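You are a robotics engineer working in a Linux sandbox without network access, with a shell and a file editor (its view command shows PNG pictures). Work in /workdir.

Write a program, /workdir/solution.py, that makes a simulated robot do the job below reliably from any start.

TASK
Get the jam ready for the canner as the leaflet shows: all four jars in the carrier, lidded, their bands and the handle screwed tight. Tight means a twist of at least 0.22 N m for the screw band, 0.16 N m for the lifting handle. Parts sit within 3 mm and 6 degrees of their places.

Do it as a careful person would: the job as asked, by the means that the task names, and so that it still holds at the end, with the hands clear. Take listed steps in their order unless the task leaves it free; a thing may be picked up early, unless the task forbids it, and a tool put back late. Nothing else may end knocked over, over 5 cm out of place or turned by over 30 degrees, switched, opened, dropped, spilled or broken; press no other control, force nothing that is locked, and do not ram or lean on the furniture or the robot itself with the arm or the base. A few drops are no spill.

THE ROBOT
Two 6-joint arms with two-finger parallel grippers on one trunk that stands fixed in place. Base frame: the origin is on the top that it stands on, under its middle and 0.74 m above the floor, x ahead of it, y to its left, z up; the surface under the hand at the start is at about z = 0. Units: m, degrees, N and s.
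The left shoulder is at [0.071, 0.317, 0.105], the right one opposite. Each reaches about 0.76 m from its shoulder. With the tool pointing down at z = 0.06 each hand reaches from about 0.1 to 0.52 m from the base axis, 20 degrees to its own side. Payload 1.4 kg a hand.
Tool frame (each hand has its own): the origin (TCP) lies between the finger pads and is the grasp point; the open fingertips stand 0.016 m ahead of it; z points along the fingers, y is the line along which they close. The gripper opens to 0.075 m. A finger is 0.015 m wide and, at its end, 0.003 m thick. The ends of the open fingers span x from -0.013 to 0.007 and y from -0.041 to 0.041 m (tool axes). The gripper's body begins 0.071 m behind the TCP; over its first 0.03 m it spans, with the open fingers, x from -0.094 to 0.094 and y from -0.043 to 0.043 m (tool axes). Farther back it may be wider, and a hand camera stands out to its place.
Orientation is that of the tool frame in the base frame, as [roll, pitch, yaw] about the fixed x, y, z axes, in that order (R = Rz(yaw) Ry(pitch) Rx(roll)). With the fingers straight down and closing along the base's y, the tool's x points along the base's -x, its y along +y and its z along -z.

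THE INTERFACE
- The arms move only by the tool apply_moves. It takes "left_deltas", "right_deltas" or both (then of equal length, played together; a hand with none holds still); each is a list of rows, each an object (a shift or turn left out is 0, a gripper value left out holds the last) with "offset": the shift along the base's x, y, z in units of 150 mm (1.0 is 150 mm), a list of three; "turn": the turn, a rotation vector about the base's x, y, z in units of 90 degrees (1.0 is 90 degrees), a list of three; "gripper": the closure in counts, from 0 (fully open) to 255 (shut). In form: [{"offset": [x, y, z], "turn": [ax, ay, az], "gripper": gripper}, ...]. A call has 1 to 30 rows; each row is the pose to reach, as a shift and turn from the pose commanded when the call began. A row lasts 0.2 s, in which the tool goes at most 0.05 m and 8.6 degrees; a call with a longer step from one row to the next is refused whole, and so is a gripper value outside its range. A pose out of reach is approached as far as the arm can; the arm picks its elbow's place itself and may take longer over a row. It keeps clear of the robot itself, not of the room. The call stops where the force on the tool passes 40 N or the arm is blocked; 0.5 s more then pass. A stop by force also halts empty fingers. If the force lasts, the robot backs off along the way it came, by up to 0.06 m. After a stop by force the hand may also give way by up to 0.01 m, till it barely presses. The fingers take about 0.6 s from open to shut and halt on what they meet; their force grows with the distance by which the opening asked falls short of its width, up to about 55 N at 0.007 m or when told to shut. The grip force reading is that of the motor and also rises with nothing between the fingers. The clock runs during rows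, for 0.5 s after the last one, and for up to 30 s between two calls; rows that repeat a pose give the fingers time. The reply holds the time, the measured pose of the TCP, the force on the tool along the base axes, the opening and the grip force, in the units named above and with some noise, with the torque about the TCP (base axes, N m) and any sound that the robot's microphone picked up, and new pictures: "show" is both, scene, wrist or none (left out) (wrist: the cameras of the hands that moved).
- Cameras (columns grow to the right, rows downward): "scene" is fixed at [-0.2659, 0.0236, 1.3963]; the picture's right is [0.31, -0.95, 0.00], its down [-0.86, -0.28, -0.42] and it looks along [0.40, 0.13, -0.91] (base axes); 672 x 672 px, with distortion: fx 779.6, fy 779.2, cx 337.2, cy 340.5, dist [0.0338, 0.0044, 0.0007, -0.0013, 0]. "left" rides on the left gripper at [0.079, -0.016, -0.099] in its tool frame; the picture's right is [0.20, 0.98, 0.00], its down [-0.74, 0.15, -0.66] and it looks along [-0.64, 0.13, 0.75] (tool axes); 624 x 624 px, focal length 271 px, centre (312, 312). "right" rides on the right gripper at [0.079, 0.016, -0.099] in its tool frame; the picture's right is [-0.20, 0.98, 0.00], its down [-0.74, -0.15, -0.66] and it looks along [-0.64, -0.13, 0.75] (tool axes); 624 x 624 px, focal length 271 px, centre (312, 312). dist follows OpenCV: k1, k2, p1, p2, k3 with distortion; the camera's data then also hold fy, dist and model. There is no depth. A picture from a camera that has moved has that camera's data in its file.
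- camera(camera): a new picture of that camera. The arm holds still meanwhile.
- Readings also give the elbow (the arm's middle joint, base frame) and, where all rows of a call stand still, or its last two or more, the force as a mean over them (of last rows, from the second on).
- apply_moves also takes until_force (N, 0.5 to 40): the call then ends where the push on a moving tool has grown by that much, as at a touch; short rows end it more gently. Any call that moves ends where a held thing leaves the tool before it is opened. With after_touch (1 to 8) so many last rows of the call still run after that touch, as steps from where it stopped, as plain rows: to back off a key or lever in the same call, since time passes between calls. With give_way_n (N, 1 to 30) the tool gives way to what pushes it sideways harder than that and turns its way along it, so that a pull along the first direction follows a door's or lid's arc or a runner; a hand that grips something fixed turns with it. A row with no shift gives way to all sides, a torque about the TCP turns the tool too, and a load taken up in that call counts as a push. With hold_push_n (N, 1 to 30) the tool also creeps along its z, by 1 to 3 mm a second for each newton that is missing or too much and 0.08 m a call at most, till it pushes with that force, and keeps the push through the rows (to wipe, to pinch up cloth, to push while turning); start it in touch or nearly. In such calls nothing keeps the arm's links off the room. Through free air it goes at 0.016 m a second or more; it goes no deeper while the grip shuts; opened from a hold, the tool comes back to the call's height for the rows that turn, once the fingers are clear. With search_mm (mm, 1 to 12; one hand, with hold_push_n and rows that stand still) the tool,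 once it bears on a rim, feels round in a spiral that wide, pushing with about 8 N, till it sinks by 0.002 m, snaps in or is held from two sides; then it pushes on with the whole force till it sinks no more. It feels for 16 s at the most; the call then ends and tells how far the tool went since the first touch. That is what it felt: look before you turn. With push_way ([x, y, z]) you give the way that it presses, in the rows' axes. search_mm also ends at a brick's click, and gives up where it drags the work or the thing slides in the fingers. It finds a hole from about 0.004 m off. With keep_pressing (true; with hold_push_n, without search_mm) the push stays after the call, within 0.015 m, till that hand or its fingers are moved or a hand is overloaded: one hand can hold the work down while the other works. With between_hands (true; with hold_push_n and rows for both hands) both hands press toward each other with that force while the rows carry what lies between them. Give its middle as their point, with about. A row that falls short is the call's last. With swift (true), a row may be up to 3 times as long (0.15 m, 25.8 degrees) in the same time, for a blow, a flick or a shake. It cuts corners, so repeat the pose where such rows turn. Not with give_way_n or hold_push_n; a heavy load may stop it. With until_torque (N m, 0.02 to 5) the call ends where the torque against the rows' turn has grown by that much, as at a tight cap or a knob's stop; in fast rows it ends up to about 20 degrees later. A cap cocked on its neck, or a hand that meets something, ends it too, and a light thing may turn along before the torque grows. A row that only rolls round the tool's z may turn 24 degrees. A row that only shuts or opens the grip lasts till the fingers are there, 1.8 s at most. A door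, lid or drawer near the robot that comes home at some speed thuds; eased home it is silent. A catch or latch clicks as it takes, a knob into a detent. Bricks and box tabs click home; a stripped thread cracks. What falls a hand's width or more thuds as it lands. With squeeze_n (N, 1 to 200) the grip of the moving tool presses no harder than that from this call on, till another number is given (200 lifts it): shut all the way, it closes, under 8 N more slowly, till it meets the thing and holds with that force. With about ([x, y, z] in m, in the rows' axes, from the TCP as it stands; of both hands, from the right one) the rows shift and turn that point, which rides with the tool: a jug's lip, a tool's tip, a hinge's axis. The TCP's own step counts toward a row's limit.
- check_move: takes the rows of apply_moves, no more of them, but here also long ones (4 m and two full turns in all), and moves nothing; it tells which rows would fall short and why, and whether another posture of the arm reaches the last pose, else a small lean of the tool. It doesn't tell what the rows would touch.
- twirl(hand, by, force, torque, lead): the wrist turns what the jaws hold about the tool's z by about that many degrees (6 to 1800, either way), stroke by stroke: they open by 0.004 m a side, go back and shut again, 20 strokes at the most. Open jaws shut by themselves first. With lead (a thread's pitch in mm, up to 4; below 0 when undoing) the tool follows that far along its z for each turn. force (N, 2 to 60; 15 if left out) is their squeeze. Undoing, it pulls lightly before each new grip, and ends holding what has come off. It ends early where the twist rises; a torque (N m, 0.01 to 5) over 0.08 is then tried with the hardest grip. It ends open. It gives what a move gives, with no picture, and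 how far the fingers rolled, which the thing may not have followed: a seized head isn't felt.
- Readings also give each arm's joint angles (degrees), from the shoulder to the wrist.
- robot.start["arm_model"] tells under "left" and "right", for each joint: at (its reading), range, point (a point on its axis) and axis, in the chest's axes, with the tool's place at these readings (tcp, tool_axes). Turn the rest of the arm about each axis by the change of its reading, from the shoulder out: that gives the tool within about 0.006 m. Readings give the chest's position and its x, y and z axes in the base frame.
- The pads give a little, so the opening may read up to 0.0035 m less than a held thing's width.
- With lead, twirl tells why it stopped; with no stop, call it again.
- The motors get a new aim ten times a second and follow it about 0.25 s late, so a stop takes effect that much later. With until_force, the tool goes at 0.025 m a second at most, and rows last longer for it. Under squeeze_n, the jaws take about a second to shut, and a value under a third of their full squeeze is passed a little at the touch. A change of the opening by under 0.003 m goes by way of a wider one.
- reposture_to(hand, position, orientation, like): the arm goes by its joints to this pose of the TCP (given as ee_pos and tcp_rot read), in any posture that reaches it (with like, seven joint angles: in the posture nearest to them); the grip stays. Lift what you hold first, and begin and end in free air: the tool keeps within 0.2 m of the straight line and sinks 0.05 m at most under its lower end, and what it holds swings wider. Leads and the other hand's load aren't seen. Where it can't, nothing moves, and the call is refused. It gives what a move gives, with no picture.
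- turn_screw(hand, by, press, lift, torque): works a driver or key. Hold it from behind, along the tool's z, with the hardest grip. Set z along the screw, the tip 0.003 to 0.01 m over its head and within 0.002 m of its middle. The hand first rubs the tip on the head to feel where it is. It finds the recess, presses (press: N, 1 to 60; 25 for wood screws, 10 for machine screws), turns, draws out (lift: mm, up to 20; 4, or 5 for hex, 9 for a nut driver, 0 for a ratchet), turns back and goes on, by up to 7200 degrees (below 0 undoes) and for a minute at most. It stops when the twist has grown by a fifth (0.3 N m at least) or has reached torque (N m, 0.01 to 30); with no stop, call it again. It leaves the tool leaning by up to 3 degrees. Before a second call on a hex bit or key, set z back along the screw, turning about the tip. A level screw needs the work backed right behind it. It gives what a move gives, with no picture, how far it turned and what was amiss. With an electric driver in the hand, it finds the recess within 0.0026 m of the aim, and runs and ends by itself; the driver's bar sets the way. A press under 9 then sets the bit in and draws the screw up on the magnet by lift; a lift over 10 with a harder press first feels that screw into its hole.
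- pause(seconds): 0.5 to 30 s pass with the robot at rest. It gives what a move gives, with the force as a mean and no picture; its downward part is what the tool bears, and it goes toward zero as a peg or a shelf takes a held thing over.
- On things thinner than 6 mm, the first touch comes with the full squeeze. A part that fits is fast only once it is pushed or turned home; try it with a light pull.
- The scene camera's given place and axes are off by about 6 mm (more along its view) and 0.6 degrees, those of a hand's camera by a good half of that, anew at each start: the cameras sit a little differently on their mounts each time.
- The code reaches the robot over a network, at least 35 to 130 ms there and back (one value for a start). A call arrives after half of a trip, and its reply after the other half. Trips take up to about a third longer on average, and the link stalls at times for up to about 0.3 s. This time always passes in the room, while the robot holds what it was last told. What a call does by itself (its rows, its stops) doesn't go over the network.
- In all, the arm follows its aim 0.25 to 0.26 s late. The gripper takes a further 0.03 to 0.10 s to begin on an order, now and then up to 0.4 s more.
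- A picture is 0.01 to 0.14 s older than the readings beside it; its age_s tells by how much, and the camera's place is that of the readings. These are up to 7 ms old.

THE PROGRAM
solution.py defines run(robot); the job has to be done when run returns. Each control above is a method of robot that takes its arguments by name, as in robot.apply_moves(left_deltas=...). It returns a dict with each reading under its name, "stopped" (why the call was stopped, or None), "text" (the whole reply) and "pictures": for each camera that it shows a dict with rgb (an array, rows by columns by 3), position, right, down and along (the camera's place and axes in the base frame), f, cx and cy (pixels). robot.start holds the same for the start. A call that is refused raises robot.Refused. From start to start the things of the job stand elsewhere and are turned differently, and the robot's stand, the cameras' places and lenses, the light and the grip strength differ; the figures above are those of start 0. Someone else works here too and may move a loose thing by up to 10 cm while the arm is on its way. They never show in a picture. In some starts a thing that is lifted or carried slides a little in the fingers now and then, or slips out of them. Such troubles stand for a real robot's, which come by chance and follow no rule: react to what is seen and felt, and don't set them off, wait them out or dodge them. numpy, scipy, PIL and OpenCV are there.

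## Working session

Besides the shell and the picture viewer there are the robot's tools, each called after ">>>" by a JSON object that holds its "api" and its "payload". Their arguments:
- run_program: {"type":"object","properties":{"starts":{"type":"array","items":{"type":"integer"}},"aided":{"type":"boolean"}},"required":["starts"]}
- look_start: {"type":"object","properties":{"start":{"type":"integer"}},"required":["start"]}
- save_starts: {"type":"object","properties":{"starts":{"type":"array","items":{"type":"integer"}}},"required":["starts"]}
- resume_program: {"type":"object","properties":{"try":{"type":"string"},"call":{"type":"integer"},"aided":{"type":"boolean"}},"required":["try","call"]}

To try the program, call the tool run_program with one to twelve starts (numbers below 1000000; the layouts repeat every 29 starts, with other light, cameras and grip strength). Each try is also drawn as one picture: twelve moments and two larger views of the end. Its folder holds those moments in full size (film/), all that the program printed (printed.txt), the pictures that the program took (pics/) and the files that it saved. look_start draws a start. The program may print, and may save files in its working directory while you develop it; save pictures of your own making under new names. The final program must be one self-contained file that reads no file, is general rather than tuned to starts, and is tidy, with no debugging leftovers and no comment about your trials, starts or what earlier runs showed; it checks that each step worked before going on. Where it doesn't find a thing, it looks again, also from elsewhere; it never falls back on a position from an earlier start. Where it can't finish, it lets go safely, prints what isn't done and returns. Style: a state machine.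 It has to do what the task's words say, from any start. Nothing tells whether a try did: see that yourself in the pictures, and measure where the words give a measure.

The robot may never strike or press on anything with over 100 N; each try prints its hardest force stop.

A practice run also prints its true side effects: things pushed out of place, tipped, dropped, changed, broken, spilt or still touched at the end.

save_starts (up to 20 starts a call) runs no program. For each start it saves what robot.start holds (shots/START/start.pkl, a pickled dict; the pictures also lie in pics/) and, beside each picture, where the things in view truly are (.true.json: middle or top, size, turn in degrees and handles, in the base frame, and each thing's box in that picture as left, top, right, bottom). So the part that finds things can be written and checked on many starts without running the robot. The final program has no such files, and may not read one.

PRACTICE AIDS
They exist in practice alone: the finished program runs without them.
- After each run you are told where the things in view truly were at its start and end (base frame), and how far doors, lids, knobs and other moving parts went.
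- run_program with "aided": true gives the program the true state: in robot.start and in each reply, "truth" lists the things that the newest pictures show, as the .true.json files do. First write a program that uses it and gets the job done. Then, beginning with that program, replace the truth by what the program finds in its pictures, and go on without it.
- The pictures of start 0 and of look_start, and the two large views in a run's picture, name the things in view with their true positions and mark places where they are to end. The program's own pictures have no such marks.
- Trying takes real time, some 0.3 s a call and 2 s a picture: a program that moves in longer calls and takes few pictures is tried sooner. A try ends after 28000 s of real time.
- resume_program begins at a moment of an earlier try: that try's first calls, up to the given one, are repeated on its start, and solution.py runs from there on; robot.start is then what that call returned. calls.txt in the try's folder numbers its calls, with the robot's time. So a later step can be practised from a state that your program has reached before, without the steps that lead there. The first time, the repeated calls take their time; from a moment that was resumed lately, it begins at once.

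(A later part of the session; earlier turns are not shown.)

```bash
cd /workdir/dev; cat s/e_plan*
```

```text
# ---------------------------------------------------------------- planning

LEANS, ROLLS = rad([-34, -24, -12, 0, 8, 15, 22, 29, 35]), rad(np.arange(-130, 131, 10))
LIFT = 0.015        # how far a part is raised before it is carried off
RELAY_COST = 1.0    # the bother of setting a part down on the way
PUSH_BELOW = 0.038  # how far under the grip a side push must act for a jar not to tip
STEP = rad(10)      # between the headings of a stroke


@dataclass
class Errand:
    """One part's way from the table to its seat, or to a spot where it can be fetched better."""
    arm: Arm
    thing: Thing
    lean: float
    pick_heading: float
    place_heading: float
    seat: int = None
    spot: np.ndarray = None
    stroke: tuple = None    # the headings between which the hand can turn the part, clockwise, ...
    firm_stroke: tuple = None   # ... and those between which it can also push it ...
    side: float = 0.0       # ... with this force along the line of closing
    cost: float = 0.0
    attempts: int = 0
    turned: float = 0.0     # how far the part has been screwed on
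    caught: bool = False    # whether a pull has shown that its thread holds
    let_go: bool = False
    idle_twists: np.ndarray = None

    def run_left(self):
        """How far the part is still to be turned before the first firm stroke."""
        return self.thing.kind.thread.free_run - np.ptp(self.firm_stroke) - self.turned

    def hover(self):
        """How far over its target the part is brought before the last look."""
        return 0.012 + (0 if self.seat is None else self.thing.kind.entry - self.thing.kind.rest)


def grip_pose(kind, foot, heading, lean):
    axes = attitude(heading, lean)
    return foot + UP * kind.grip_height - axes[..., 2] * kind.pad, axes


def opening(kind):
    """How far the jaws stand open round a part."""
    return 2 * kind.radius + 0.018


def clear_of(kind):
    """The rise from gripping a part till the fingertips are just over it."""
    return kind.height - kind.grip_height + 0.016 - kind.pad + 0.01


def seat_wrench(arm, kind, q, press, side):
    """The force and torque at the TCP that push a seated part sideways and press it down as far as the shoulder bears."""
    axes = arm.pose(q)[1]
    push, unit = (np.concatenate([force, np.cross(axes[..., 2] * kind.pad - UP * PUSH_BELOW, force)], -1)
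                  for force in np.broadcast_arrays(side * axes[..., 1], -UP))
    most = (MOST_STRAIN[1] - arm.strain(q, push)[..., 1]) / abs(arm.strain(q, unit)[..., 1])
    return push + np.minimum(press, most)[..., None] * unit


def reach_cost(arm, point):
    """An arm that is stretched out is less exact and less strong."""
    return (max(span(point - arm.base) - 0.36, 0) / 0.08) ** 2


def stance_of(arm, position, axes):
    """A pose as its radius and bearing from the arm's base, its height, its roll from that bearing and its lean."""
    heading, lean = heading_and_lean(axes)
    offset = position - arm.base
    return np.array([span(offset), bearing(offset), position[2], wrap(heading - bearing(offset)), lean])


def pose_of(arm, stance):
    radius, angle, height, roll, lean = np.moveaxis(np.asarray(stance), -1, 0)
    return arm.base + polar(radius, angle, height), attitude(angle + roll, lean)


def hand_balls(arm, width, load=None):
    """The hand, and the part that it holds as (kind, foot, axes), as balls in tool axes: x, y, z and radius."""
    balls = [(0.08, -0.018 * arm.side, -0.096, 0.018), (0.045, -0.008 * arm.side, -0.106, 0.012), (-0.044, 0, -0.14, 0.035)]
    balls += [(x, y, -0.086, 0.016) for x in (-0.08, -0.056, -0.032, -0.008) for y in (-0.03, 0, 0.03)]
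    for side, part in product((1, -1), np.linspace(0, 1, 6)):
        corners = finger_corners(width, side)
        back, back_outside, front, front_outside = corners[:4] + part * (corners[4:] - corners[:4])
        balls += [(*point, 0) for point in (back, back_outside, front, front_outside, (back_outside + front) / 2)]
    if load:
        kind, foot, axes = load
        points = np.vstack([polar(radius, np.arange(10) * np.pi / 5, height) for radius, height in kind.rings])
        balls += [(*point, 0) for point in foot + points @ axes.T]
        balls += [(*(foot + axes[:, 2] * height), 0.007) for height in np.linspace(0.007, kind.height - 0.007, 5)]
    return np.array(balls)


def own_room(arm, q, balls):
    """The hand's distance from where the robot would stop it before its own arm and that arm's foot."""
    (shoulder, elbow, _, _, position), axes = chain(arm.base, np.nan_to_num(q))
    hand = position[..., None, :] + balls[:, :3] @ undo(axes)
    gaps = [norm(hand - (shoulder + part * (elbow - shoulder))[..., None, :], axis=-1) - radius
            for part, radius in ((0, 0.053), (0.25, 0.04), (0.5, 0.04), (0.75, 0.04))]
    return (np.min([*gaps, (abs(hand - arm.base) - [0.041, 0.107, 0.075]).max(-1)], 0) - balls[:, 3]).min(-1)


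def raised(arm, stance, height):
    """The stance moved straight up to that height, or as far as the arm reaches."""
    stances = np.tile(stance, (21, 1))
    stances[:, 2] = np.linspace(stance[2], max(height, stance[2]), 21)
    return stances[np.cumprod(margin(arm.joints(*pose_of(arm, stances[1:]))) > 4).sum()]


def leg(arm, start, goal, by_joints=False):
    """Joint angles on the way from one stance to another, the last twice so that the corner isn't cut."""
    out, round_, up, roll, lean = goal - start
    count = max(norm([out, round_ * max(start[0], goal[0]), up]) / 0.024, norm([round_ + roll, lean]) / rad(6), abs(round_) / rad(5))
    parts = np.r_[np.linspace(0, 1, int(count) + 2)[1:], 1][:, None] if count > 0.05 else np.zeros((0, 1))
    if by_joints:
        first, last = arm.joints(*pose_of(arm, [start, goal]))
        return first + parts * (last - first)
    return arm.joints(*pose_of(arm, start + parts * (goal - start)))


class Planner:
    """Finds grips, routes and errands that the arms can reach and that keep clear of everything."""

    def __init__(self, world):
        self.world, self.liked_roll, self.setbacks = world, 0.0, Counter()

    def room(self, arm, position, axes, balls, but=None):
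        """For each pose, the least distance of the hand and arm from all else; negative if it can't be reached."""
        q = arm.joints(position, axes)
        shoulder, elbow, forearm, wrist, _ = chain(arm.base, np.nan_to_num(q))[0]
        links = [a + part * (b - a) for a, b in ((shoulder, elbow), (elbow, forearm), (forearm, wrist))
                 for part in (0.25, 0.5, 0.75, 1)]
        hand = position[..., None, :] + balls[:, :3] @ undo(axes)
        points, radii = np.concatenate([hand, np.stack(links, -2)], -2), np.r_[balls[:, 3], [0.035] * len(links)]
        gaps = np.full(points.shape[:-1], 1.0)
        for x, y, radius, height in [*self.world.posts(but), (arm.base[0], -arm.base[1], 0.07, 1)]:
            aside = np.sqrt((points[..., 0] - x) ** 2 + (points[..., 1] - y) ** 2) - radius
            gaps = np.minimum(gaps, np.maximum(aside, points[..., 2] - height))
        if self.world.leaflet:
            edge, turn = self.world.leaflet
            depth, along, height = np.moveaxis((points - edge) @ about(2, turn), -1, 0)
            before = height * np.sin(LEAFLET_LEAN) - depth * np.cos(LEAFLET_LEAN)
            gaps = np.minimum(gaps, np.max([before, abs(along) - LEAFLET_WIDTH / 2, height - LEAFLET_HEIGHT], 0) - 0.008)
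        return np.where(margin(q) > 3, np.minimum((gaps - radii).min(-1), own_room(arm, q, balls)), -1.0)

    def route(self, arm, start, goal, load=None, but=None):
        """Joint angles from one stance to another: up, across and down, and with a load no higher than need be; or None.

        Where the wrist can't keep a level line of closing all the way, an empty hand goes across by its joints.
        """
        balls = hand_balls(arm, 2 * load[0].radius if load else arm.width, load)
        needed = np.clip(self.room(arm, *pose_of(arm, [start, goal]), balls, but).min() - 0.002, -0.05, 0.006)
        lowest = max(start[2], goal[2], 0.045 + norm(load[1]) if load else 0.165)
        best, cheapest = None, np.inf
        for by_joints, height in product([False] if load else [False, True], lowest + np.array([0, 0.015, 0.03, 0.05, 0.075, 0.1])):
            ends = [raised(arm, stance, height) for stance in (start, goal)]
            for radius in (None, 0.2, 0.28, 0.36):
                bends = [[radius, angle, height, 0 if by_joints else roll, lean if load else max(lean, rad(22))]
                         for _, angle, _, roll, lean in ends if radius]
                stops = np.array([ends[0], *bends, ends[1]])
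                across = [leg(arm, a, b, by_joints) for a, b in zip(stops, stops[1:])]
                path = np.vstack([leg(arm, start, ends[0]), *across, leg(arm, ends[1], goal), arm.joints(*pose_of(arm, goal))])
                positions, axes = arm.pose(path)
                steps = norm(np.diff(positions, axis=0, prepend=[pose_of(arm, start)[0]]), axis=1)
                if steps.sum() + by_joints < cheapest:
                    gaps = self.room(arm, positions, axes, balls, but)
                    cost = (steps * (1 + (np.clip(0.025 - gaps, 0, None) / 0.005) ** 2)).sum() + by_joints
                    sinks = arm.pose(np.vstack(across))[0][:, 2].min(initial=1) < stops[:, 2].min() - 0.015
                    if gaps.min() > needed and not sinks and cost < cheapest:
                        best, cheapest = path, cost
        return best

    def lookout(self, arm, point, roll, lean=None, height=0.21):
        """The free stance, higher than all the parts, from which the hand's camera has a point of the table best in view."""
        lean = np.interp(span(point - arm.base), [0.2, 0.5], rad([9, 25])) if lean is None else lean
        stances = np.array(list(product(np.linspace(0.17, 0.35, 7), rad(np.arange(-80, 81, 5)),
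                                        np.linspace(0.165, height, 4), [roll], [lean])))
        position, axes = pose_of(arm, stances)
        way, sight = point - position - axes @ arm.mount[0], axes @ arm.mount[1] @ [0, -0.37, 0.93]
        costs = norm(way / norm(way, axis=1, keepdims=True) - sight, axis=1) - 4 * stances[:, 2]
        return stances[(costs + 9 * (self.room(arm, position, axes, hand_balls(arm, arm.width)) < 0.025)).argmin()]

    def grips(self, arm, kind, foot):
        """For each lean, how awkward it is to grip a part standing there, and the best heading to do it from."""
        headings = bearing(foot - arm.base) + ROLLS
        position, axes = grip_pose(kind, foot + UP * np.array([0, clear_of(kind)])[:, None, None, None], headings, LEANS[:, None])
        spare = margin(arm.joints(position, axes)).min(0)
        least = self.room(arm, position, axes, hand_balls(arm, opening(kind)), foot).min(0) if spare.max() > 3 else spare * 0
        costs = (4 * np.clip(1 - least / 0.02, 0, 1) ** 2 + 2 * np.clip(1 - spare / 12, 0, 1)
                 + 0.4 * (ROLLS - self.liked_roll) ** 2 + 5 * (LEANS[:, None] - rad(15)) ** 2)
        costs[(least < 0.004) | (spare < 4.3)] = np.inf
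        return costs.min(1), headings[costs.argmin(1)]

    def can_grip(self, errand):
        """Whether the hand still has room to go down on the errand's part."""
        arm, kind, foot = errand.arm, errand.thing.kind, self.world.foot(errand.thing)
        poses = grip_pose(kind, foot + UP * np.array([[0], [clear_of(kind)]]), errand.pick_heading, errand.lean)
        return self.room(arm, *poses, hand_balls(arm, opening(kind)), foot).min() > 0.002

    def strokes(self, arm, kind, foot, lean):
        """How the hand can screw a part on, as fields of an errand, or None."""
        headings = bearing(foot - arm.base) + np.arange(9, -10, -1) * STEP
        position, axes = grip_pose(kind, foot, headings, lean)
        q, balls = arm.joints(position, axes), hand_balls(arm, opening(kind))
        free = (self.room(arm, position, axes, balls, foot) > 0.008) & (margin(q) > 6)

        def longest_run(press, side, most):
            strain = arm.strain(q, seat_wrench(arm, kind, q, press, side))
            loads = np.nan_to_num(abs(strain / MOST_STRAIN), nan=9)
            able = free & (own_room(arm, q + strain, balls) > 0.008) & (margin(q + strain) > 2) & (loads.max(1) < 1.01)
            runs = [np.arange(first, min(first + most + 1, first + np.cumprod(able[first:]).sum())) for first in range(len(q))]
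            run = max(runs, key=lambda run: len(run) - (loads[run] ** 2).sum() / 100)
            return len(run) - (loads[run] ** 2).sum() / 100, tuple(headings[run[[0, -1]]]) if len(run) > 5 else None, side

        stroke = longest_run(kind.thread.press, 0, 18)[1]
        _, firm_stroke, side = max((longest_run(kind.thread.firm_press, way * kind.thread.side, 9) for way in (1, -1)),
                                   key=lambda run: run[0])
        return stroke and firm_stroke and {"stroke": stroke, "firm_stroke": firm_stroke, "side": side}

    def seatings(self, arm, kind):
        """The ways for an arm to put a part on the carrier: cost, number of the lean and the errand's second half."""
        ways, feet = [], {number: self.world.seat(kind, number) + UP * kind.rest for number in self.world.empty_seats(kind)}
        for number, foot in feet.items():
            far_first = 15 * max(span(other - arm.base) - span(foot - arm.base) for other in feet.values()) * (kind is JAR)
            for lean, (cost, heading) in enumerate(zip(*self.grips(arm, kind, foot))):
                ending = {"place_heading": heading, "seat": number}
                if kind.thread and np.isfinite(cost):
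                    strokes = self.strokes(arm, kind, foot, LEANS[lean])
                    cost += 3 / np.ptp(strokes["stroke"]) + 1 / np.ptp(strokes["firm_stroke"]) if strokes else np.inf
                    ending.update(strokes or {})
                if np.isfinite(cost):
                    ways.append((cost + far_first + reach_cost(arm, foot), lean, ending))
        return ways

    def settings(self, arm, kind, spot):
        """The same for putting it down on the table."""
        return [(cost, lean, {"place_heading": heading, "spot": spot})
                for lean, (cost, heading) in enumerate(zip(*self.grips(arm, kind, spot))) if np.isfinite(cost)]

    def easiest(self, things, endings):
        """The easiest errand for one of these parts that has a route, of the endings listed by arm; or None."""
        errands = []
        for thing, (arm, ways) in product(things, endings.items()):
            source = self.world.foot(thing)
            costs, headings = self.grips(arm, thing.kind, source)
            for cost, lean, ending in ways:
                errand = Errand(arm, thing, LEANS[lean], headings[lean], **ending)
                errand.cost = (cost + costs[lean] + reach_cost(arm, source) / 4 + 2 * span(source - self.target(errand))
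                               - 3 * thing.clearest + self.setbacks[thing.kind, arm, errand.lean])
                errands += [errand] if np.isfinite(errand.cost) else []
        for errand in sorted(errands, key=lambda errand: errand.cost)[:24]:
            arm, kind, source = errand.arm, errand.thing.kind, self.world.foot(errand.thing)
            position, axes = grip_pose(kind, source, errand.pick_heading, errand.lean)
            over = grip_pose(kind, self.target(errand) + UP * errand.hover(), errand.place_heading, errand.lean)
            if self.route(arm, stance_of(arm, position + UP * LIFT, axes), stance_of(arm, *over),
                          (kind, axes.T @ (source - position), axes.T), source) is not None:
                return errand
        return None

    def target(self, errand):
        kind = errand.thing.kind
        return errand.spot if errand.seat is None else self.world.seat(kind, errand.seat) + UP * kind.rest

    def free_spots(self, arms):
        """A few spots of bare table with room around them, the handiest for these arms first."""
        bare = cv2.distanceTransform(np.uint8(self.world.bare), cv2.DIST_L2, 3)[::4, ::4] * CELL
        spots, chosen = GRID[::4, ::4], []
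        gaps = np.min([bare] + [span(spots - [x, y, 0]) - radius for x, y, radius, _ in self.world.posts()], 0)
        costs = np.max([abs(span(spots - arm.base) - 0.29) for arm in arms], 0) + 2 * np.clip(0.08 - gaps, 0, None)
        usable = (gaps > 0.045) & (spots[..., 0] > 0.1)
        for spot in spots[usable][np.argsort(costs[usable])][:300]:
            if len(chosen) < 5 and all(span(spot - other) > 0.05 for other in chosen):
                chosen.append(spot)
        return chosen

    def errand(self, kind):
        """Take a part of this kind to the carrier or, if that is easier, first to a handier spot; or None."""
        things, arms = self.world.parts(kind), self.world.arms
        seatings = {arm: self.seatings(arm, kind) for arm in arms}
        errands = [self.easiest(things, seatings)]
        for group in (arms, arms[:1], arms[1:]):
            for spot in self.free_spots(group):
                picks = {arm: self.grips(arm, kind, spot)[0] + reach_cost(arm, spot) / 4 + 2 * span(spot - self.world.centre())
                         for arm in arms}
                onward = min((cost + picks[arm][lean] for arm in arms for cost, lean, _ in seatings[arm]), default=np.inf)
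                if np.isfinite(onward) and (relay := self.easiest(things, {arm: self.settings(arm, kind, spot) for arm in group})):
                    relay.cost += onward + RELAY_COST
                    errands.append(relay)
        return min(filter(None, errands), key=lambda errand: errand.cost, default=None)

    def redirect(self, errand, to_seat):
        """The errand with a new ending for the part in the hand: on a seat again, or else on the table."""
        arm, kind = errand.arm, errand.thing.kind
        ways = self.seatings(arm, kind) if to_seat else []
        if not any(LEANS[lean] == errand.lean for _, lean, _ in ways):
            spots = self.free_spots([arm]) + ([] if errand.thing.level else [self.world.foot(errand.thing)])
            ways = [way for spot in spots for way in self.settings(arm, kind, spot)]
        endings = [ending for _, lean, ending in sorted(ways, key=lambda way: way[0]) if LEANS[lean] == errand.lean]
        if not endings:
            return errand
        ending = endings[0 if "seat" in endings[0] else errand.attempts % len(endings)]
        return replace(errand, **{"seat": None, "spot": None, "stroke": None, **ending})
```

```bash
cd /workdir/dev; cat s/f_job*; cat dbg.py; cat mock.py; cat res.sh build.sh
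```

```text
# ---------------------------------------------------------------- the job

MOST_ATTEMPTS, MOST_TROUBLES, MOST_ERRANDS = 4, 30, 70
MOST_IDLE_TWIST = 0.25


class Job:
    """The state machine: each state is a method that returns the next one."""

    def __init__(self, robot):
        self.robot, self.world = robot, World(robot)
        self.planner = Planner(self.world)
        self.errand, self.active, self.doubts = None, None, []
        self.troubles = self.errands = self.surveys = self.given_up = 0

    def run(self):
        state = self.start
        while state:
            try:
                state = state()
            except (Trouble, self.robot.Refused) as trouble:
                print(f"{state.__name__}: {trouble}")
                self.troubles += 1
                self.planner.liked_roll = rad([0, 50, -50][self.troubles % 3])
                state = self.recover if self.troubles < MOST_TROUBLES + 2 * MOST_ATTEMPTS else self.report

    # -- moving and looking

    def travel(self, arm, stance, **options):
        """Go to a stance by a clear route; the other arm makes way first."""
        world = self.world
        if self.active not in (None, arm):
            self.park()
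        self.active = arm
        way = self.planner.route(arm, stance_of(arm, *arm.pose()), stance, world.held and (world.held, *world.in_hand()))
        if way is None:
            raise Trouble(f"no clear route for the {arm.name} arm")
        world.belief.loosen(arm.errors[6:9], [0.0004] * 3)
        return arm.follow(way, **options)

    def park(self):
        self.travel(self.active, np.array([0.25, rad(65) * self.active.side, 0.24, 0, rad(25)]))
        self.active = None

    def observe(self, arm, reply):
        view = View(arm, reply["pictures"][arm.name])
        self.world.find_carrier(view)
        if self.world.carrier_seen_in and not self.world.held:
            self.world.map_table(view)
        return view

    def look_from(self, arm, stance):
        return self.observe(arm, self.travel(arm, stance, hold=3, show="wrist"))

    def rise(self, arm, height, **options):
        """Go straight up by that much, or as far as the arm reaches, and look."""
        stance = stance_of(arm, *arm.pose())
        return self.observe(arm, arm.line(*pose_of(arm, raised(arm, stance, stance[2] + height)), hold=3, show="wrist", **options))

    def lookouts(self, roll):
        """Stances from which the two hands see the whole table."""
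        for arm in sorted(self.world.arms, key=lambda arm: arm is not self.active):
            for radius, angle in ((0.2, -60), (0.55, -45), (0.55, 0), (0.2, 0), (0.2, 60), (0.55, 45)):
                yield arm, self.planner.lookout(arm, arm.base + polar(radius, rad(angle) * arm.side), roll, height=0.25)

    def pose_for(self, foot, turned=0.0):
        """The tool's pose that has the held part upright with its foot there, and turned on clockwise by that much."""
        offset, turn = self.world.in_hand()
        axes = about(2, self.errand.place_heading - turned) @ turn.T
        return foot - axes @ offset, axes

    def holds(self, arm, kind):
        return abs(arm.width - 2 * kind.radius + 0.001) < 0.004

    def shut_on(self, arm, kind, squeeze):
        arm.shut(squeeze)
        if not self.holds(arm, kind):
            raise Trouble(f"the jaws didn't close on the {kind.name}")

    def turn(self, angle, press=0.0, side=0.0, pace=rad(5)):
        """Turn the hand clockwise about the seated part's axis; with a press, that screws the part on."""
        errand, arm, kind = self.errand, self.errand.arm, self.errand.thing.kind
        height = max(kind.rest - kind.thread.pitch * errand.turned / rad(360), kind.home)
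        foot = at(self.planner.target(errand), self.world.carried(*arm.pose())[0][2] if press else height)
        path = arm.joints(*self.pose_for(foot, np.linspace(0, angle, int(abs(angle) / pace) + 2 if angle else 6)[1:]))
        errand.place_heading -= angle
        errand.turned += max(angle, 0) if press else 0
        arm.follow(path, seat_wrench(arm, kind, path[-1], press, side), hold=0)

    # -- states: finding things

    def start(self):
        for arm in self.world.arms:
            position, _ = arm.pose()
            arm.line(at(position, 0.21), attitude(bearing(position - arm.base), rad(25)))
        for self.active in self.world.arms:
            self.park()
        return self.seek_carrier

    def seek_carrier(self):
        for roll in rad([0, 50, -50]):
            for arm, stance in self.lookouts(roll):
                self.world.find_carrier(View(arm, self.travel(arm, stance, hold=3, show="wrist")["pictures"][arm.name]))
                if self.world.carrier_seen_in:
                    return self.calibrate
        print("The carrier is nowhere to be seen.")
        return self.finish

    def calibrate(self):
        """Each hand looks at the carrier from several sides, which shows the errors of its arm."""
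        for arm in sorted(self.world.arms, key=lambda arm: span(self.world.centre() - arm.base)):
            for roll, lean in ((0, None), (65, None), (0, rad(34)), (-65, None), (0, rad(9))):
                reply = self.travel(arm, self.planner.lookout(arm, self.world.centre(), rad(roll), lean), hold=3, show="wrist")
                self.world.find_carrier(View(arm, reply["pictures"][arm.name]))
        if not self.world.attuned:
            raise Trouble("the carrier's dots weren't made out")
        return self.survey

    def survey(self):
        """Look the table over; while parts are missing, again from other sides."""
        for roll in rad([0, 55, -55]):
            for arm, stance in self.lookouts(roll):
                self.look_from(arm, stance)
                if self.surveys and not self.world.missing():
                    return self.choose
            self.surveys += 1
            self.world.find_leaflet()
            if not self.world.missing():
                break
        self.given_up = self.world.missing()
        return self.choose

    def choose(self):
        kind = next((kind for kind in PARTS if self.world.empty_seats(kind)), None)
        self.errand, self.errands = None, self.errands + 1
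        if kind is None or self.troubles >= MOST_TROUBLES or self.errands > MOST_ERRANDS:
            return self.finish
        if self.world.missing() > self.given_up:
            return self.survey
        self.errand = self.planner.errand(kind)
        if self.errand is None:
            print(f"No {kind.name} is in sight and within reach.")
            return self.finish
        return self.approach

    # -- states: one errand

    def approach(self):
        """Go over the part and look, go lower and look again: it may have been moved."""
        errand, world = self.errand, self.world
        arm, thing, kind = errand.arm, errand.thing, errand.thing.kind
        planned = world.foot(thing)
        arm.open(opening(kind))
        for low in (False, True):
            position, axes = grip_pose(kind, world.foot(thing) + UP * clear_of(kind), errand.pick_heading, errand.lean)
            world.belief.loosen(thing.index, [0.003, 0.003])
            if low:
                view = self.observe(arm, arm.line(position, axes, hold=3, show="wrist"))
            else:
                view = self.look_from(arm, raised(arm, stance_of(arm, position, axes), max(0.165, position[2] + 0.04)))
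            if thing.seen_in is not view:
                world.forget(thing)
                if world.missing() > self.given_up:
                    raise Trouble(f"the {kind.name} isn't where it was")
                return self.choose
            if span(world.foot(thing) - planned) > 0.012 or not self.planner.can_grip(errand):
                return self.choose
        return self.grasp

    def grasp(self):
        errand, world = self.errand, self.world
        arm, kind = errand.arm, errand.thing.kind
        position, axes = grip_pose(kind, world.foot(errand.thing), errand.pick_heading, errand.lean)
        arm.settle(position + UP * clear_of(kind), axes, (0.002, 0.002, 0.005))
        arm.line(position, axes, step=0.008)
        arm.settle(position, axes, (0.0012, 0.0012, 0.0015))
        self.shut_on(arm, kind, kind.squeeze)
        world.take(arm, errand.thing)
        return self.regrip if errand.turned else self.lift

    def lift(self):
        arm, kind = self.errand.arm, self.world.held
        self.world.find_held(self.rise(arm, LIFT, step=0.005, wrench=[0, 0, kind.weight, 0, 0, 0]))
        return self.carry

    def carry(self):
        errand, arm = self.errand, self.errand.arm
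        view = self.look_from(arm, stance_of(arm, *self.pose_for(self.planner.target(errand) + UP * errand.hover())))
        if not self.holds(arm, self.world.held):
            raise Trouble(f"the {self.world.held.name} has left the hand")
        self.world.find_held(view)
        return self.place

    def place(self):
        """Set the part down with a light press; its height tells whether it has gone in."""
        errand, world = self.errand, self.world
        arm, kind, target = errand.arm, world.held, self.planner.target(errand)
        above = self.pose_for(target + UP * (errand.hover() - 0.007))
        arm.line(*above, step=0.004)
        arm.settle(*above, (0.0007, 0.0007, 0.003) if errand.spot is None else (0.003,) * 3)
        arm.line(*self.pose_for(target + UP * (errand.hover() - 0.013)), step=0.003, hold=0)
        arm.line(*self.pose_for(target - UP * 0.001), step=0.003, rows=3, wrench=[0, 0, -3, 0, 0, 0])
        short = world.carried(*arm.pose())[0][2] - target[2]
        if errand.spot is None and short > max(0.0025, (kind.entry - kind.rest) / 4):
            raise Trouble(f"the {kind.name} doesn't go in")
        return self.engage if errand.stroke else self.release

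    def engage(self):
        """Turn the part back on its thread to where the stroke begins, and grip it hard."""
        errand = self.errand
        self.turn(min(errand.place_heading - errand.stroke[0], 0), press=3)
        self.shut_on(errand.arm, errand.thing.kind, 200)
        return self.screw

    def screw(self):
        """One stroke of the free run."""
        errand, thread = self.errand, self.errand.thing.kind.thread
        self.turn(0, thread.press)
        self.turn(min(errand.place_heading - errand.stroke[1], errand.run_left()), thread.press)
        self.turn(0)
        return self.tug

    def tug(self):
        """The handle would topple if let go before its thread has caught: try it with a light pull."""
        errand, arm = self.errand, self.errand.arm
        if errand.thing.kind is HANDLE and not errand.caught:
            position, axes = arm.pose()
            arm.line(position + UP * 0.007, axes, step=0.003)
            if arm.pose()[0][2] > position[2] + 0.004:
                errand.turned = 0.0
                raise Trouble("the handle's thread hasn't caught")
            errand.caught = True
            self.turn(0)
        return self.regrip

    def regrip(self):
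        """Open, go back to where the next stroke begins and grip again."""
        errand, arm, kind = self.errand, self.errand.arm, self.errand.thing.kind
        firm = errand.run_left() < 3 * STEP
        arm.open(opening(kind))
        self.world.hold(kind, UP * kind.pad, errand.lean)
        self.turn(errand.place_heading - (errand.firm_stroke if firm else errand.stroke)[0], pace=rad(7))
        self.shut_on(arm, kind, 200)
        return self.tighten if firm else self.screw

    def tighten(self):
        """One firm stroke, in short steps. In the first one the part still runs freely, which shows what the twist
        reads by itself at each heading; the part is tight once the twist stays well over that."""
        errand, arm, thread = self.errand, self.errand.arm, self.errand.thing.kind.thread
        press, twists, tight = thread.firm_press - errand.attempts, [], False
        self.turn(0, press, errand.side)
        while errand.place_heading - errand.firm_stroke[1] > STEP / 2 and not tight:
            self.turn(STEP, press, errand.side, pace=rad(3.5))
            twists.append(arm.moment[2])
            if errand.idle_twists is not None:
                tight = (twists - errand.idle_twists[:len(twists)])[-3:].sum() / 3 >= thread.tight
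        self.turn(0)
        if errand.idle_twists is None:
            errand.idle_twists = np.minimum(twists, MOST_IDLE_TWIST)
        if not tight and errand.turned < thread.free_run + rad(400):
            return self.regrip
        if not tight:
            self.doubts.append(f"a {errand.thing.kind.name} may not be tight")
        return self.release

    def release(self):
        errand, arm = self.errand, self.errand.arm
        errand.let_go, self.world.held = True, None
        arm.line(*arm.pose(), rows=2, wrench=np.zeros(6))
        arm.open(opening(errand.thing.kind))
        return self.check

    def check(self):
        """Draw the hand up and see that the part sits straight on its seat; in doubt, look from other sides too."""
        errand, arm, kind = self.errand, self.errand.arm, self.errand.thing.kind
        view, there = self.rise(arm, clear_of(kind) + 0.015, step=0.01), False
        if errand.seat is None:
            return self.choose
        for roll in (None, 50, -50):
            if roll:
                view = self.look_from(arm, self.planner.lookout(arm, self.planner.target(errand), rad(roll)))
            foot = at(self.planner.target(errand), kind.home)
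            if view.shows(kind, foot):
                there = True
                if kind is JAR or not view.crooked(kind, foot):
                    self.world.seated[kind].add(errand.seat)
                    return self.choose
        print(f"The {kind.name} {'sits crooked' if there else 'is not'} on its seat.")
        if not there:
            return self.choose
        return self.refit if errand.attempts < MOST_ATTEMPTS else self.finish

    # -- states: when something is amiss, and the end

    def refit(self):
        """Go back to a part that sits crooked, to place it anew or to screw it on further."""
        errand, arm, kind = self.errand, self.errand.arm, self.errand.thing.kind
        foot = at(self.planner.target(errand), kind.home)
        errand.thing = Thing(kind, self.world.belief.add(foot[:2], [0.002, 0.002]), level=kind.home)
        errand.pick_heading, errand.let_go = errand.place_heading, False
        errand.attempts += 1
        self.travel(arm, stance_of(arm, *grip_pose(kind, foot + UP * clear_of(kind), errand.pick_heading, errand.lean)))
        return self.grasp

    def recover(self):
        """After a trouble: screw on, or try again with the part in the hand, or put it down, or look for it."""
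        errand, world = self.errand, self.world
        if errand is None or self.active is not errand.arm:
            if self.active:
                self.rise(self.active, 0.02)
            return self.finish if self.troubles >= MOST_TROUBLES else self.choose if world.attuned else self.seek_carrier
        arm, kind = errand.arm, errand.thing.kind
        errand.attempts += 1
        self.planner.setbacks[kind, arm, errand.lean] += 1
        hopeful = errand.attempts < MOST_ATTEMPTS and self.troubles < MOST_TROUBLES
        if world.held and errand.turned:
            short = wrap(heading_and_lean(arm.pose()[1])[0] - errand.place_heading)
            errand.place_heading, errand.turned = errand.place_heading + short, errand.turned - max(short, 0)
            if hopeful:
                return self.tug
        elif world.held and self.holds(arm, kind):
            world.find_held(self.rise(arm, errand.hover(), step=0.005, wrench=[0, 0, kind.weight, 0, 0, 0]))
            self.errand = self.planner.redirect(errand, to_seat=hopeful and errand.seat is not None)
            return self.carry
        arm.wrench, world.held = np.zeros(6), None
        arm.open(opening(kind))
        if errand.let_go and hopeful:
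            return self.check
        self.errand, below = None, at(arm.pose()[0], 0)
        self.rise(arm, clear_of(kind) + 0.015, step=0.01)
        if errand.turned:
            return self.finish
        self.look_from(arm, self.planner.lookout(arm, below, self.planner.liked_roll))
        return self.choose

    def finish(self):
        self.errand = None
        if self.active:
            self.park()
        return self.report

    def report(self):
        left = [f"{len(self.world.empty_seats(kind))} {kind.name}(s) not in place"
                for kind in PARTS if self.world.empty_seats(kind)] + self.doubts
        print("Not done: " + ", ".join(left) if left else "The jam is ready for the canner.")


def run(robot):
    Job(robot).run()




# ================= debugging tail (development only)
import pickle,builtins,traceback,base64,zlib,os,time as _time,copy
np.set_printoptions(precision=1,suppress=True,linewidth=220)
_out=open('out.txt','w');_log=[];_T={};_G={'calls':0,'time':0,'views':[],'last':None}
def dp(*a): builtins.print(*a,file=_out,flush=True)
def print(*a): builtins.print(*a);dp('!!',*a)
TN={'jar carrier':CARRIER,'jam jar':JAR,'jar lid':LID,'screw band':BAND,'lifting handle':HANDLE}
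def tr(kind,p):
    c=[t for t in (_G['last'] or {}).get('truth',[]) if TN.get(t['name']) is kind]
    if not c: return None
    t=min(c,key=lambda t:span(np.array(t['centre'])-p));f=np.array(t['centre'])-UP*{CARRIER:.013,JAR:.035,LID:.0075,BAND:.0105,HANDLE:.062}[kind]
    return (f,t['tilt'],t['yaw']) if span(f-p)<.06 else None
class Spy:
    def __init__(s,r): s.r=r;s.Refused=r.Refused;s.start=r.start
    def __getattr__(s,n):
        def f(**k):
            _G['calls']+=1;o=getattr(s.r,n)(**k)
            if 'time' in o and 'left_ee_pos' in o: _G['time']=o['time']
            if o.get('pictures'): _G['last']=o
            _log.append((n,k,{x:v for x,v in o.items() if x!='pictures'}))
            ex=[l for l in o['text'].split('\n') if l.strip() and not l.startswith(('left_','right_','chest','time','left joints','right joints','truth','picture'))]
            if ex and not (len(ex)==1 and ex[0].startswith('stops so far')): dp('    text',_G['calls'],ex)
            return o
        return f
_V=View.__init__
def _vi(s,arm,pic):
    _V(s,arm,pic);_G['views'].append(dict(call=_G['calls'],hand=arm.name,q=s.q,width=arm.width,jpg=cv2.imencode('.png',pic['rgb'][:440])[1] if KEEP else None,f=pic['f'],truth=_G['last'].get('truth'),x=arm.belief.x.copy(),state=_G.get('state'),mount=arm.mount,table=arm.table_colour,job=_G['info']()))
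View.__init__=_vi
def truth_seat(kind,n,W):
    c=tr(CARRIER,W.centre())
    if c is None: return None
    S=[at(c[0],0)+polar(0 if kind is HANDLE else .066,rad(c[2]+45+90*k)) for k in range(4)]
    return min(S,key=lambda s:span(s-W.seat(kind,n)))
def snap(job,state):
    W=job.world;keep=[(t,t.seen_in) for t in W.loose];j=copy.copy(job)
    class P(pickle.Pickler):
        def persistent_id(s,o): return 'robot' if isinstance(o,Spy) else 'view' if isinstance(o,View) else ('kind',o.name) if isinstance(o,Kind) else ('cls',o.__name__) if isinstance(o,type) and o.__name__ in('Job','World','Arm','Belief','Planner','Errand','Thing') else None
    import io;b=io.BytesIO();P(b).dump(job)
    open(f"snap_{_G['calls']:04d}_{state}.b64",'w').write(base64.b64encode(zlib.compress(b.getvalue())).decode())
def unsnap(s,robot):
    class U(pickle.Unpickler):
        def persistent_load(s,p): return robot if p=='robot' else 'view' if p=='view' else globals()[p[1]] if p[0]=='cls' else globals()[p[1].upper()]
    import io;return U(io.BytesIO(zlib.decompress(base64.b64decode(s)))).load()
def wrap_state(name):
    f=getattr(Job,name)
    def g(s):
        _G['state']=name;W=s.world
        if name in('choose','engage','carry','tighten'): snap(s,name)
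        if STOP and STOP(s,name): return None
        n=f(s);e=s.errand;m=''
        try:
            if name=='calibrate' or name=='survey':
                for a in W.arms:
                    x=W.belief.x[a.errors];sd=np.sqrt(np.diag(W.belief.cov)[a.errors]);m+=f'\n   {a.name[0]} {deg(x[:6])} {x[6:12]*1e3} sd {deg(sd[:6])} {sd[6:12]*1e3}'
                m+=f'\n   missing {W.missing()} n {len(W.loose)} C {W.centre()*1e3} leaflet {W.leaflet and (W.leaflet[0]*1e3,deg(W.leaflet[1]))}'
            elif name=='choose' and e and n==s.approach:
                f0=W.foot(e.thing);t=s.planner.target(e);a=e.arm
                m=f'=== {e.thing.kind.name} {a.name} lean {deg(e.lean):.0f} from {f0[:2]*1e3} r{span(f0-a.base)*1e3:.0f} roll {deg(e.pick_heading-bearing(f0-a.base)):.0f} to {e.seat} {t[:2]*1e3} r{span(t-a.base)*1e3:.0f} roll {deg(e.place_heading-bearing(t-a.base)):.0f} stroke {e.stroke and deg(np.array([*e.stroke,*e.firm_stroke])-bearing(t-a.base))} {e.side} cost {e.cost:.1f}'
            elif name=='approach':
                t=tr(e.thing.kind,W.foot(e.thing));m=f'seen-true {t and (W.foot(e.thing)-t[0])*1e3}'
            elif name in('lift','carry') and W.held:
                p,R=W.carried(*e.arm.pose());t=tr(W.held,p);g=W.belief.x[W.grip]
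                m=f'w {e.arm.width} grip {g[:3]*1e3} tilt {deg(g[3:5]-[0,e.lean])} sd {np.sqrt(np.diag(W.belief.cov)[W.grip[:3]])*1e3} held {_G.get("held")}'
                if t:
                    if name=='carry' and e.seat is not None and (S:=truth_seat(W.held,e.seat,W)) is not None: m+=f' REL {((p-W.seat(W.held,e.seat))-(t[0]-S))*1e3} dots {W.dots_seen_in is _G["view"]} car {W.carrier_seen_in is _G["view"]}'
                    else: m+=f' abs {(p-t[0])*1e3}'
                    m+=f' truetilt {t[1]}'
            elif name=='place' and W.held:
                m=f'off {(W.carried(*e.arm.pose())[0]-s.planner.target(e))*1e3} F {e.arm.force} -> {n.__name__}'
            elif name=='check' and e.seat is not None:
                k=e.thing.kind;p=at(s.planner.target(e),k.home);t=tr(k,p);S=truth_seat(k,e.seat,W);M=_G.pop('M',None)
                m=f'share {_G.pop("sh",None)} measured {M and (M[0]*1e3,round(float(deg(M[1])),1))} true {t and S is not None and ((t[0]-at(S,k.home))*1e3,t[1])} {yaws(s)}'
            elif name in('screw','regrip','tighten','engage'):
                m=f'turned {deg(e.turned):.0f} w {e.arm.width} '+' '.join(_G.pop('tw',[]))
            elif name=='tug': m=f'{_G.pop("ln",None)}'
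            elif name=='recover': m=f'-> {n.__name__}'
        except Exception: m=traceback.format_exc()
        dp(f"[{_G['calls']} {_G['time']:.0f}s] {name}",m)
        return n
    g.__name__=name;setattr(Job,name,g)
for _n in ('start seek_carrier calibrate survey choose approach grasp lift carry place engage screw tug regrip tighten release check refit recover finish '+MORE).split(): wrap_state(_n)
_fh=World.find_held
def _fh2(s,v): _G['view']=v;r=_fh(s,v);_G['held']=r;return r
World.find_held=_fh2
def yaws(s):
    e=s.errand;k=e.thing.kind
    if not k.thread: return ''
    p=s.planner.target(e);a=tr(k,p);b=tr(JAR if k is BAND else CARRIER,p)
    return f'yaw {a and a[2]} below {b and b[2]} diff {a and b and (a[2]-b[2])%360}'
_turn=Job.turn
def _turn2(s,angle,press=0,side=0,**k):
    a=s.errand.arm;K=s.errand.thing.kind
    if YAWS and _G['state']=='tighten' and not press and 'truth' in _G['last']:
        s.robot.camera(camera=a.name);p=s.planner.target(s.errand);c=tr(CARRIER,s.world.centre());j=tr(JAR,p);S=truth_seat(K,s.errand.seat,s.world)
        _G.setdefault('tw',[]).append(yaws(s)+f' car {c and (c[0][:2]*1e3,c[2])} jar {j and S is not None and ((j[0]-S)*1e3,j[1])} gaps {deg(a.aim-a.q)}')
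    _turn(s,angle,press,side,**k)
    if press>5:
        off=(s.world.carried(*a.pose())[0]-s.planner.target(s.errand))*1e3
        _G.setdefault('tw',[]).append(f'[{deg(s.errand.turned):.0f} {a.force[2]:.0f}/{span(a.force):.0f} M{a.moment[2]:.2f} z{off[2]:.0f}]')
Job.turn=_turn2
_me=View.measure
def _me2(s,k,f): _G['M']=_me(s,k,f);return _G['M']
View.measure=_me2
_sh=View.shows
def _sh2(s,k,f): _G['sh']=round(float(s.share(s.colours[k.colour],f+UP*k.grip_height,k.radius)),2);return _sh(s,k,f)
View.shows=_sh2
_ln=Arm.line
def _ln2(s,p,R,*a,**k):
    z=s.pose()[0][2];r=_ln(s,p,R,*a,**k)
    if _G['state']=='tug': _G['ln']=(round((s.pose()[0][2]-z)*1e3,1),s.force)
    return r
Arm.line=_ln2
_settle=Arm.settle
def _settle2(s,p,R,w):
    c=_G['calls'];e0=(s.pose()[0]-p)*1e3;_settle(s,p,R,w)
    if VERB or _G['calls']-c>3: dp('     settle',e0,'->',(s.pose()[0]-p)*1e3,deg(rotvec(s.pose()[1]@R.T)),_G['calls']-c)
Arm.settle=_settle2
def run(robot):
    spy=Spy(robot);_G['last']=robot.start
    try:
        if SNAP:
            _G['calls']=CALL0;job=unsnap(SNAP,spy);job.__dict__.setdefault('doubts',[]);first=getattr(job,FIRST);job.start=first
            for a in job.world.arms: a.read(robot.start)
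        else: job=Job(spy)
        _G['info']=lambda:(job.errand and job.errand.thing.kind.name,job.errand and job.errand.seat,job.world.held and job.world.held.name)
        if HOOK: HOOK(job)
        job.run()
    except Exception: dp(traceback.format_exc());raise
    finally: pickle.dump((_log,_G['views']),open('log.pkl','wb'));dp('END calls',_G['calls'],'time',_G['time'],'cpu',_time.process_time())
# flow test of the state machine on an ideal fake robot, perception stubbed, with injected stops
import sys,random,collections
sys.argv,ARGS=sys.argv[:1],sys.argv[1:]
exec(open('pl1.py').read().split("if __name__")[0]);exec(open('s/f_job.py').read())
class Fake:
    class Refused(Exception): pass
    def __init__(s,p):
        s.start=st;s.p=p;s.n=0;s.w={h:.075 for h in('left','right')}
        s.pose={h:(np.array(st[h+'_ee_pos']),Rotation.from_euler('xyz',st[h+'_tcp_rot'],degrees=True).as_matrix()) for h in('left','right')}
        s.cmd=dict(s.pose)
    def reply(s,stop=None):
        o=dict(st);o.update(stopped=stop,text='');e=s.job.errand
        for h,(p,R) in s.pose.items():
            o[h+'_ee_pos']=list(p);o[h+'_tcp_rot']=list(Rotation.from_matrix(R).as_euler('xyz',degrees=True));o[h+'_grip_width']=s.w[h]
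            o[h+'_moment']=[0,0,.33 if e and e.thing.kind.thread and e.turned>e.thing.kind.thread.free_run+1 else .05];o[h+'_ft_force']=[0,0,30]
        return o
    def reposture_to(s,hand,**k): s.cmd[hand]=s.pose[hand];return s.reply()
    def apply_moves(s,show='none',squeeze_n=None,**k):
        (h,rows),=k.items();h=h.split('_')[0];s.n+=1;p,R=s.cmd[h];assert len(rows)<=30;lp,lR=p,R
        for r in rows:
            P,RR=p+np.array(r['offset'])*.15,rot(np.array(r['turn'])*rad(90))@R
            if norm(P-lp)>.05 or norm(rotvec(RR@lR.T))>rad(8.6): raise s.Refused('step')
            lp,lR=P,RR
            if 'gripper' in r: s.w[h]=max(.075*(1-r['gripper']/255),2*s.job.errand.thing.kind.radius-.001 if r['gripper']==255 else 0)
        s.cmd[h]=lp,lR;a=[a for a in s.job.world.arms if a.name==h][0];q=inverse(a.base,lp,lR)-a.strain(a.q,a.wrench);d=q-a.q
        s.pose[h]=forward(a.base,a.q+np.sign(d)*np.maximum(abs(d)-friction_lag(a.base,q,d),0))
        if random.random()<s.p:
            if random.random()<.15 and s.job.world.held and not s.job.errand.turned:
                s.w[h]=0;W=s.job.world;W.loose.append(s.job.errand.thing)
            return s.reply('force')
        return s.reply()
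class V:
    def __init__(s,arm,pic): pass
    def shows(s,k,f): return True
    def crooked(s,k,f): return random.random()<PC
View=V
def fc(s,v): s.carrier_seen_in=s.dots_seen_in=v
def mt(s,v):
    for t in s.loose: t.seen_in=v
World.find_carrier=fc;World.map_table=mt;World.find_held=lambda s,v:True;World.find_leaflet=lambda s:None
_rel=Job.release
def release(s):
    e=s.errand
    if e.seat is None: s.world.loose.append(Thing(e.thing.kind,s.world.belief.add(e.spot[:2],[0,0])))
    return _rel(s)
Job.release=release
k,p,PC=int(ARGS[0]),float(ARGS[1]),float(ARGS[2]);random.seed(int(ARGS[3]) if len(ARGS)>3 else 0)
r=Fake(p);j=Job(r);j.world=world_of(k);j.planner.world=j.world;r.job=j
for a in j.world.arms: a.robot=r
C=collections.Counter()
for n in 'choose approach grasp lift carry place engage screw tug regrip tighten release check refit recover finish'.split():
    def w(n,f=getattr(Job,n)):
        def g(s):
            C[n]+=1
            if n=='tug': s.errand.caught=s.errand.caught or random.random()<.6
            return f(s)
        g.__name__=n;setattr(Job,n,g)
    w(n)
j.run();print(r.n,dict(C))
#!/bin/bash
# res.sh RUN CALL STATE [extra.py]: build a program that goes on from that snapshot
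cd /workdir/dev
f=$(printf "../runs/$1/snap_%04d_$3.b64" $2)
{ echo "SNAP='$(cat $f)';FIRST='$3';CALL0=$2;VERB=False;YAWS=True"; [ -n "$4" ] && cat $4; } > xr.py
./build.sh dev xr.py
#!/bin/bash
# build.sh            -> final file;  build.sh dev [extra.py] -> with the debugging tail
cd /workdir/dev
cat s/a_geom.py s/a2_kinds.py s/b_arm.py s/c_view.py s/d_world.py s/e_plan.py s/f_job.py > ../solution.py
if [ "$1" = dev ]; then
  echo "KEEP=True;YAWS=VERB=False;SNAP=STOP=HOOK=None;MORE=''" >> ../solution.py
  [ -n "$2" ] && cat "$2" >> ../solution.py
  cat dbg.py >> ../solution.py
fi
python -m py_compile ../solution.py && wc -l ../solution.py
```

```bash
cd /workdir; ls runs | tail -50 | tr '\n' ' '; for k in 0 1 2 3 4 5 6 7 8 9 10 11; do echo "== $k"; grep -E '^!!|END|text' runs/024_start$k/out.txt | cut -c1-220 | head -24; done
```

```text
008_start2 008_start27 009_start1 009_start19 010_start19 011_start19 012_start19 013_start19 014_start19 015_start19 016_start19 017_start0 017_start13 017_start16 017_start17 017_start21 017_start3 017_start38 017_start4 017_start5 017_start8 018_start0 018_start19 019_start0 019_start19 020_start0 020_start19 021_start0 022_start0 022_start19 023_start0 023_start19 024_start0 024_start1 024_start10 024_start11 024_start2 024_start3 024_start4 024_start5 024_start6 024_start7 024_start8 024_start9 025_start5 026_start5 027_start5 028_start5 029_start5 030_start5 == 0
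!! place: the jar doesn't go in
    text 250 ['stops so far: 1', 'stopped in row 1 (left hand): the arm was blocked; the commanded pose is now the measured one']
!! tighten: the left arm was stopped: stopped in row 1 (left hand): the arm was blocked; the commanded pose is now the measured one
    text 261 ['taken']
    text 310 ['taken']
    text 359 ['taken']
    text 448 ['stops so far: 2', 'stopped in row 1 (left hand): the arm was blocked; the commanded pose is now the measured one']
!! tighten: the left arm was stopped: stopped in row 1 (left hand): the arm was blocked; the commanded pose is now the measured one
    text 461 ['stops so far: 3', 'stopped in row 1 (left hand): the arm was blocked; the commanded pose is now the measured one']
!! tighten: the left arm was stopped: stopped in row 1 (left hand): the arm was blocked; the commanded pose is now the measured one
    text 469 ['taken']
    text 572 ['taken']
    text 591 ['taken']
!! The jam is ready for the canner.
END calls 597 time 1435.5 cpu 87.793122667
== 1
    text 227 ['taken']
!! The band sits crooked on its seat.
    text 250 ['taken']
    text 305 ['taken']
    text 364 ['taken']
    text 435 ['taken']
    text 536 ['taken']
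    text 546 ['taken']
!! The jam is ready for the canner.
END calls 553 time 1305.5 cpu 78.776662216
== 2
    text 242 ['taken']
    text 290 ['taken']
    text 298 ['taken']
    text 368 ['taken']
    text 433 ['taken']
!! place: the handle doesn't go in
!! place: the handle doesn't go in
!! place: the handle doesn't go in
!! place: the handle doesn't go in
!! approach: the handle isn't where it was
!! approach: the handle isn't where it was
!! No handle is in sight and within reach.
!! Not in place: 1 handle(s)
END calls 585 time 1552.0 cpu 127.626226812
== 3
    text 230 ['taken']
    text 277 ['taken']
    text 354 ['taken']
    text 421 ['taken']
    text 521 ['taken']
    text 530 ['taken']
!! The jam is ready for the canner.
END calls 538 time 1312.6 cpu 83.802380177
== 4
    text 62 ['stopped in row 8 (left hand): the held thing left the tool; the commanded pose is now the measured one']
!! carry: the left arm was stopped: stopped in row 8 (left hand): the held thing left the tool; the commanded pose is now the measured one
!! place: the lid doesn't go in
!! place: the lid doesn't go in
!! carry: no clear route for the right arm
!! carry: no clear route for the right arm
!! recover: out of the right arm's reach
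!! recover: out of the right arm's reach
!! recover: out of the right arm's reach
!! recover: out of the right arm's reach
!! recover: out of the right arm's reach
!! recover: out of the right arm's reach
!! recover: out of the right arm's reach
!! recover: out of the right arm's reach
!! recover: out of the right arm's reach
!! recover: out of the right arm's reach
!! recover: out of the right arm's reach
!! recover: out of the right arm's reach
!! recover: out of the right arm's reach
!! recover: out of the right arm's reach
!! recover: out of the right arm's reach
!! recover: out of the right arm's reach
!! recover: out of the right arm's reach
!! recover: out of the right arm's reach
== 5
    text 229 ['stops so far: 1', 'stopped in row 3 (right hand): the arm was blocked; the commanded pose is now the measured one']
!! tighten: the right arm was stopped: stopped in row 3 (right hand): the arm was blocked; the commanded pose is now the measured one
    text 242 ['taken']
    text 283 ['stops so far: 2', 'stopped in row 5 (right hand): the arm was blocked; the commanded pose is now the measured one']
!! tighten: the right arm was stopped: stopped in row 5 (right hand): the arm was blocked; the commanded pose is now the measured one
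    text 289 ['stops so far: 3', 'stopped in row 1 (right hand): the arm was blocked; the commanded pose is now the measured one']
!! tighten: the right arm was stopped: stopped in row 1 (right hand): the arm was blocked; the commanded pose is now the measured one
    text 299 ['stops so far: 4', 'stopped in row 3 (right hand): the arm was blocked; the commanded pose is now the measured one']
!! tighten: the right arm was stopped: stopped in row 3 (right hand): the arm was blocked; the commanded pose is now the measured one
    text 311 ['stops so far: 5', 'stopped in row 3 (right hand): the arm was blocked; the commanded pose is now the measured one']
!! tighten: the right arm was stopped: stopped in row 3 (right hand): the arm was blocked; the commanded pose is now the measured one
!! Not in place: 3 band(s), 1 handle(s)
END calls 316 time 775.0 cpu 60.897045985
== 6
    text 242 ['taken']
    text 289 ['taken']
    text 340 ['taken']
!! The band is not on its seat.
!! place: the band doesn't go in
    text 471 ['taken']
!! No band is in sight and within reach.
!! Not in place: 1 band(s), 1 handle(s)
END calls 477 time 1244.3 cpu 92.058199911
== 7
!! approach: the lid isn't where it was
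    text 241 ['stops so far: 1', 'stopped in row 3 (left hand): the arm was blocked; the commanded pose is now the measured one']
!! tighten: the left arm was stopped: stopped in row 3 (left hand): the arm was blocked; the commanded pose is now the measured one
    text 250 ['taken']
    text 297 ['taken']
    text 367 ['stops so far: 2', 'stopped in row 3 (left hand): the arm was blocked; the commanded pose is now the measured one']
!! tighten: the left arm was stopped: stopped in row 3 (left hand): the arm was blocked; the commanded pose is now the measured one
    text 378 ['taken']
!! engage: out of the right arm's reach
!! engage: out of the right arm's reach
!! carry: no clear route for the right arm
!! place: the band doesn't go in
!! No band is in sight and within reach.
!! Not in place: 1 band(s), 1 handle(s)
END calls 496 time 1294.8 cpu 107.023105452
== 8
    text 256 ['taken']
!! approach: the band isn't where it was
!! approach: the band isn't where it was
!! recover: out of the left arm's reach
!! recover: out of the left arm's reach
!! recover: out of the left arm's reach
!! recover: out of the left arm's reach
!! recover: out of the left arm's reach
!! recover: out of the left arm's reach
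!! recover: out of the left arm's reach
!! recover: out of the left arm's reach
!! recover: out of the left arm's reach
!! recover: out of the left arm's reach
!! recover: out of the left arm's reach
!! recover: out of the left arm's reach
!! recover: out of the left arm's reach
!! recover: out of the left arm's reach
!! recover: out of the left arm's reach
!! recover: out of the left arm's reach
!! recover: out of the left arm's reach
!! recover: out of the left arm's reach
!! recover: out of the left arm's reach
!! recover: out of the left arm's reach
!! recover: out of the left arm's reach
== 9
    text 255 ['taken']
!! The band sits crooked on its seat.
    text 276 ['taken']
    text 332 ['taken']
!! approach: the band isn't where it was
!! approach: the band isn't where it was
    text 412 ['taken']
!! The band sits crooked on its seat.
    text 430 ['taken']
!! The band sits crooked on its seat.
    text 449 ['taken']
!! The band sits crooked on its seat.
    text 467 ['taken']
!! The band sits crooked on its seat.
    text 487 ['taken']
!! The band sits crooked on its seat.
!! Not in place: 2 band(s), 1 handle(s)
END calls 495 time 1223.8 cpu 97.897735087
== 10
    text 226 ['taken']
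!! approach: the band isn't where it was
    text 277 ['taken']
    text 323 ['taken']
    text 333 ['taken']
    text 398 ['stops so far: 1', 'stopped in row 3 (left hand): the arm was blocked; the commanded pose is now the measured one']
!! tighten: the left arm was stopped: stopped in row 3 (left hand): the arm was blocked; the commanded pose is now the measured one
    text 409 ['taken']
    text 507 ['taken']
    text 527 ['taken']
    text 534 ['taken']
!! The jam is ready for the canner.
END calls 540 time 1268.7 cpu 87.187973379
== 11
    text 225 ['stops so far: 1', 'stopped in row 3 (right hand): the arm was blocked; the commanded pose is now the measured one']
!! tighten: the right arm was stopped: stopped in row 3 (right hand): the arm was blocked; the commanded pose is now the measured one
    text 234 ['taken']
    text 292 ['stops so far: 2', 'stopped in row 3 (left hand): the arm was blocked; the commanded pose is now the measured one']
!! tighten: the left arm was stopped: stopped in row 3 (left hand): the arm was blocked; the commanded pose is now the measured one
    text 301 ['taken']
    text 361 ['stops so far: 3', 'stopped in row 5 (right hand): the arm was blocked; the commanded pose is now the measured one']
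!! tighten: the right arm was stopped: stopped in row 5 (right hand): the arm was blocked; the commanded pose is now the measured one
    text 371 ['right hand out of reach, approached as far as the arm can: row 2 (row 2: joint 4 at its end (1 is at the shoulder); short by 0.005 m and 4.0 degrees)', 'stops so far: 3']
!! tighten: the right arm was stopped: out of reach
    text 376 ['stops so far: 4', 'stopped in row 5 (right hand): the arm was blocked; the commanded pose is now the measured one']
!! tighten: the right arm was stopped: stopped in row 5 (right hand): the arm was blocked; the commanded pose is now the measured one
    text 381 ['stops so far: 5', 'stopped in row 5 (right hand): the arm was blocked; the commanded pose is now the measured one']
!! tighten: the right arm was stopped: stopped in row 5 (right hand): the arm was blocked; the commanded pose is now the measured one
!! Not in place: 2 band(s), 1 handle(s)
END calls 386 time 964.0 cpu 66.916389555
```

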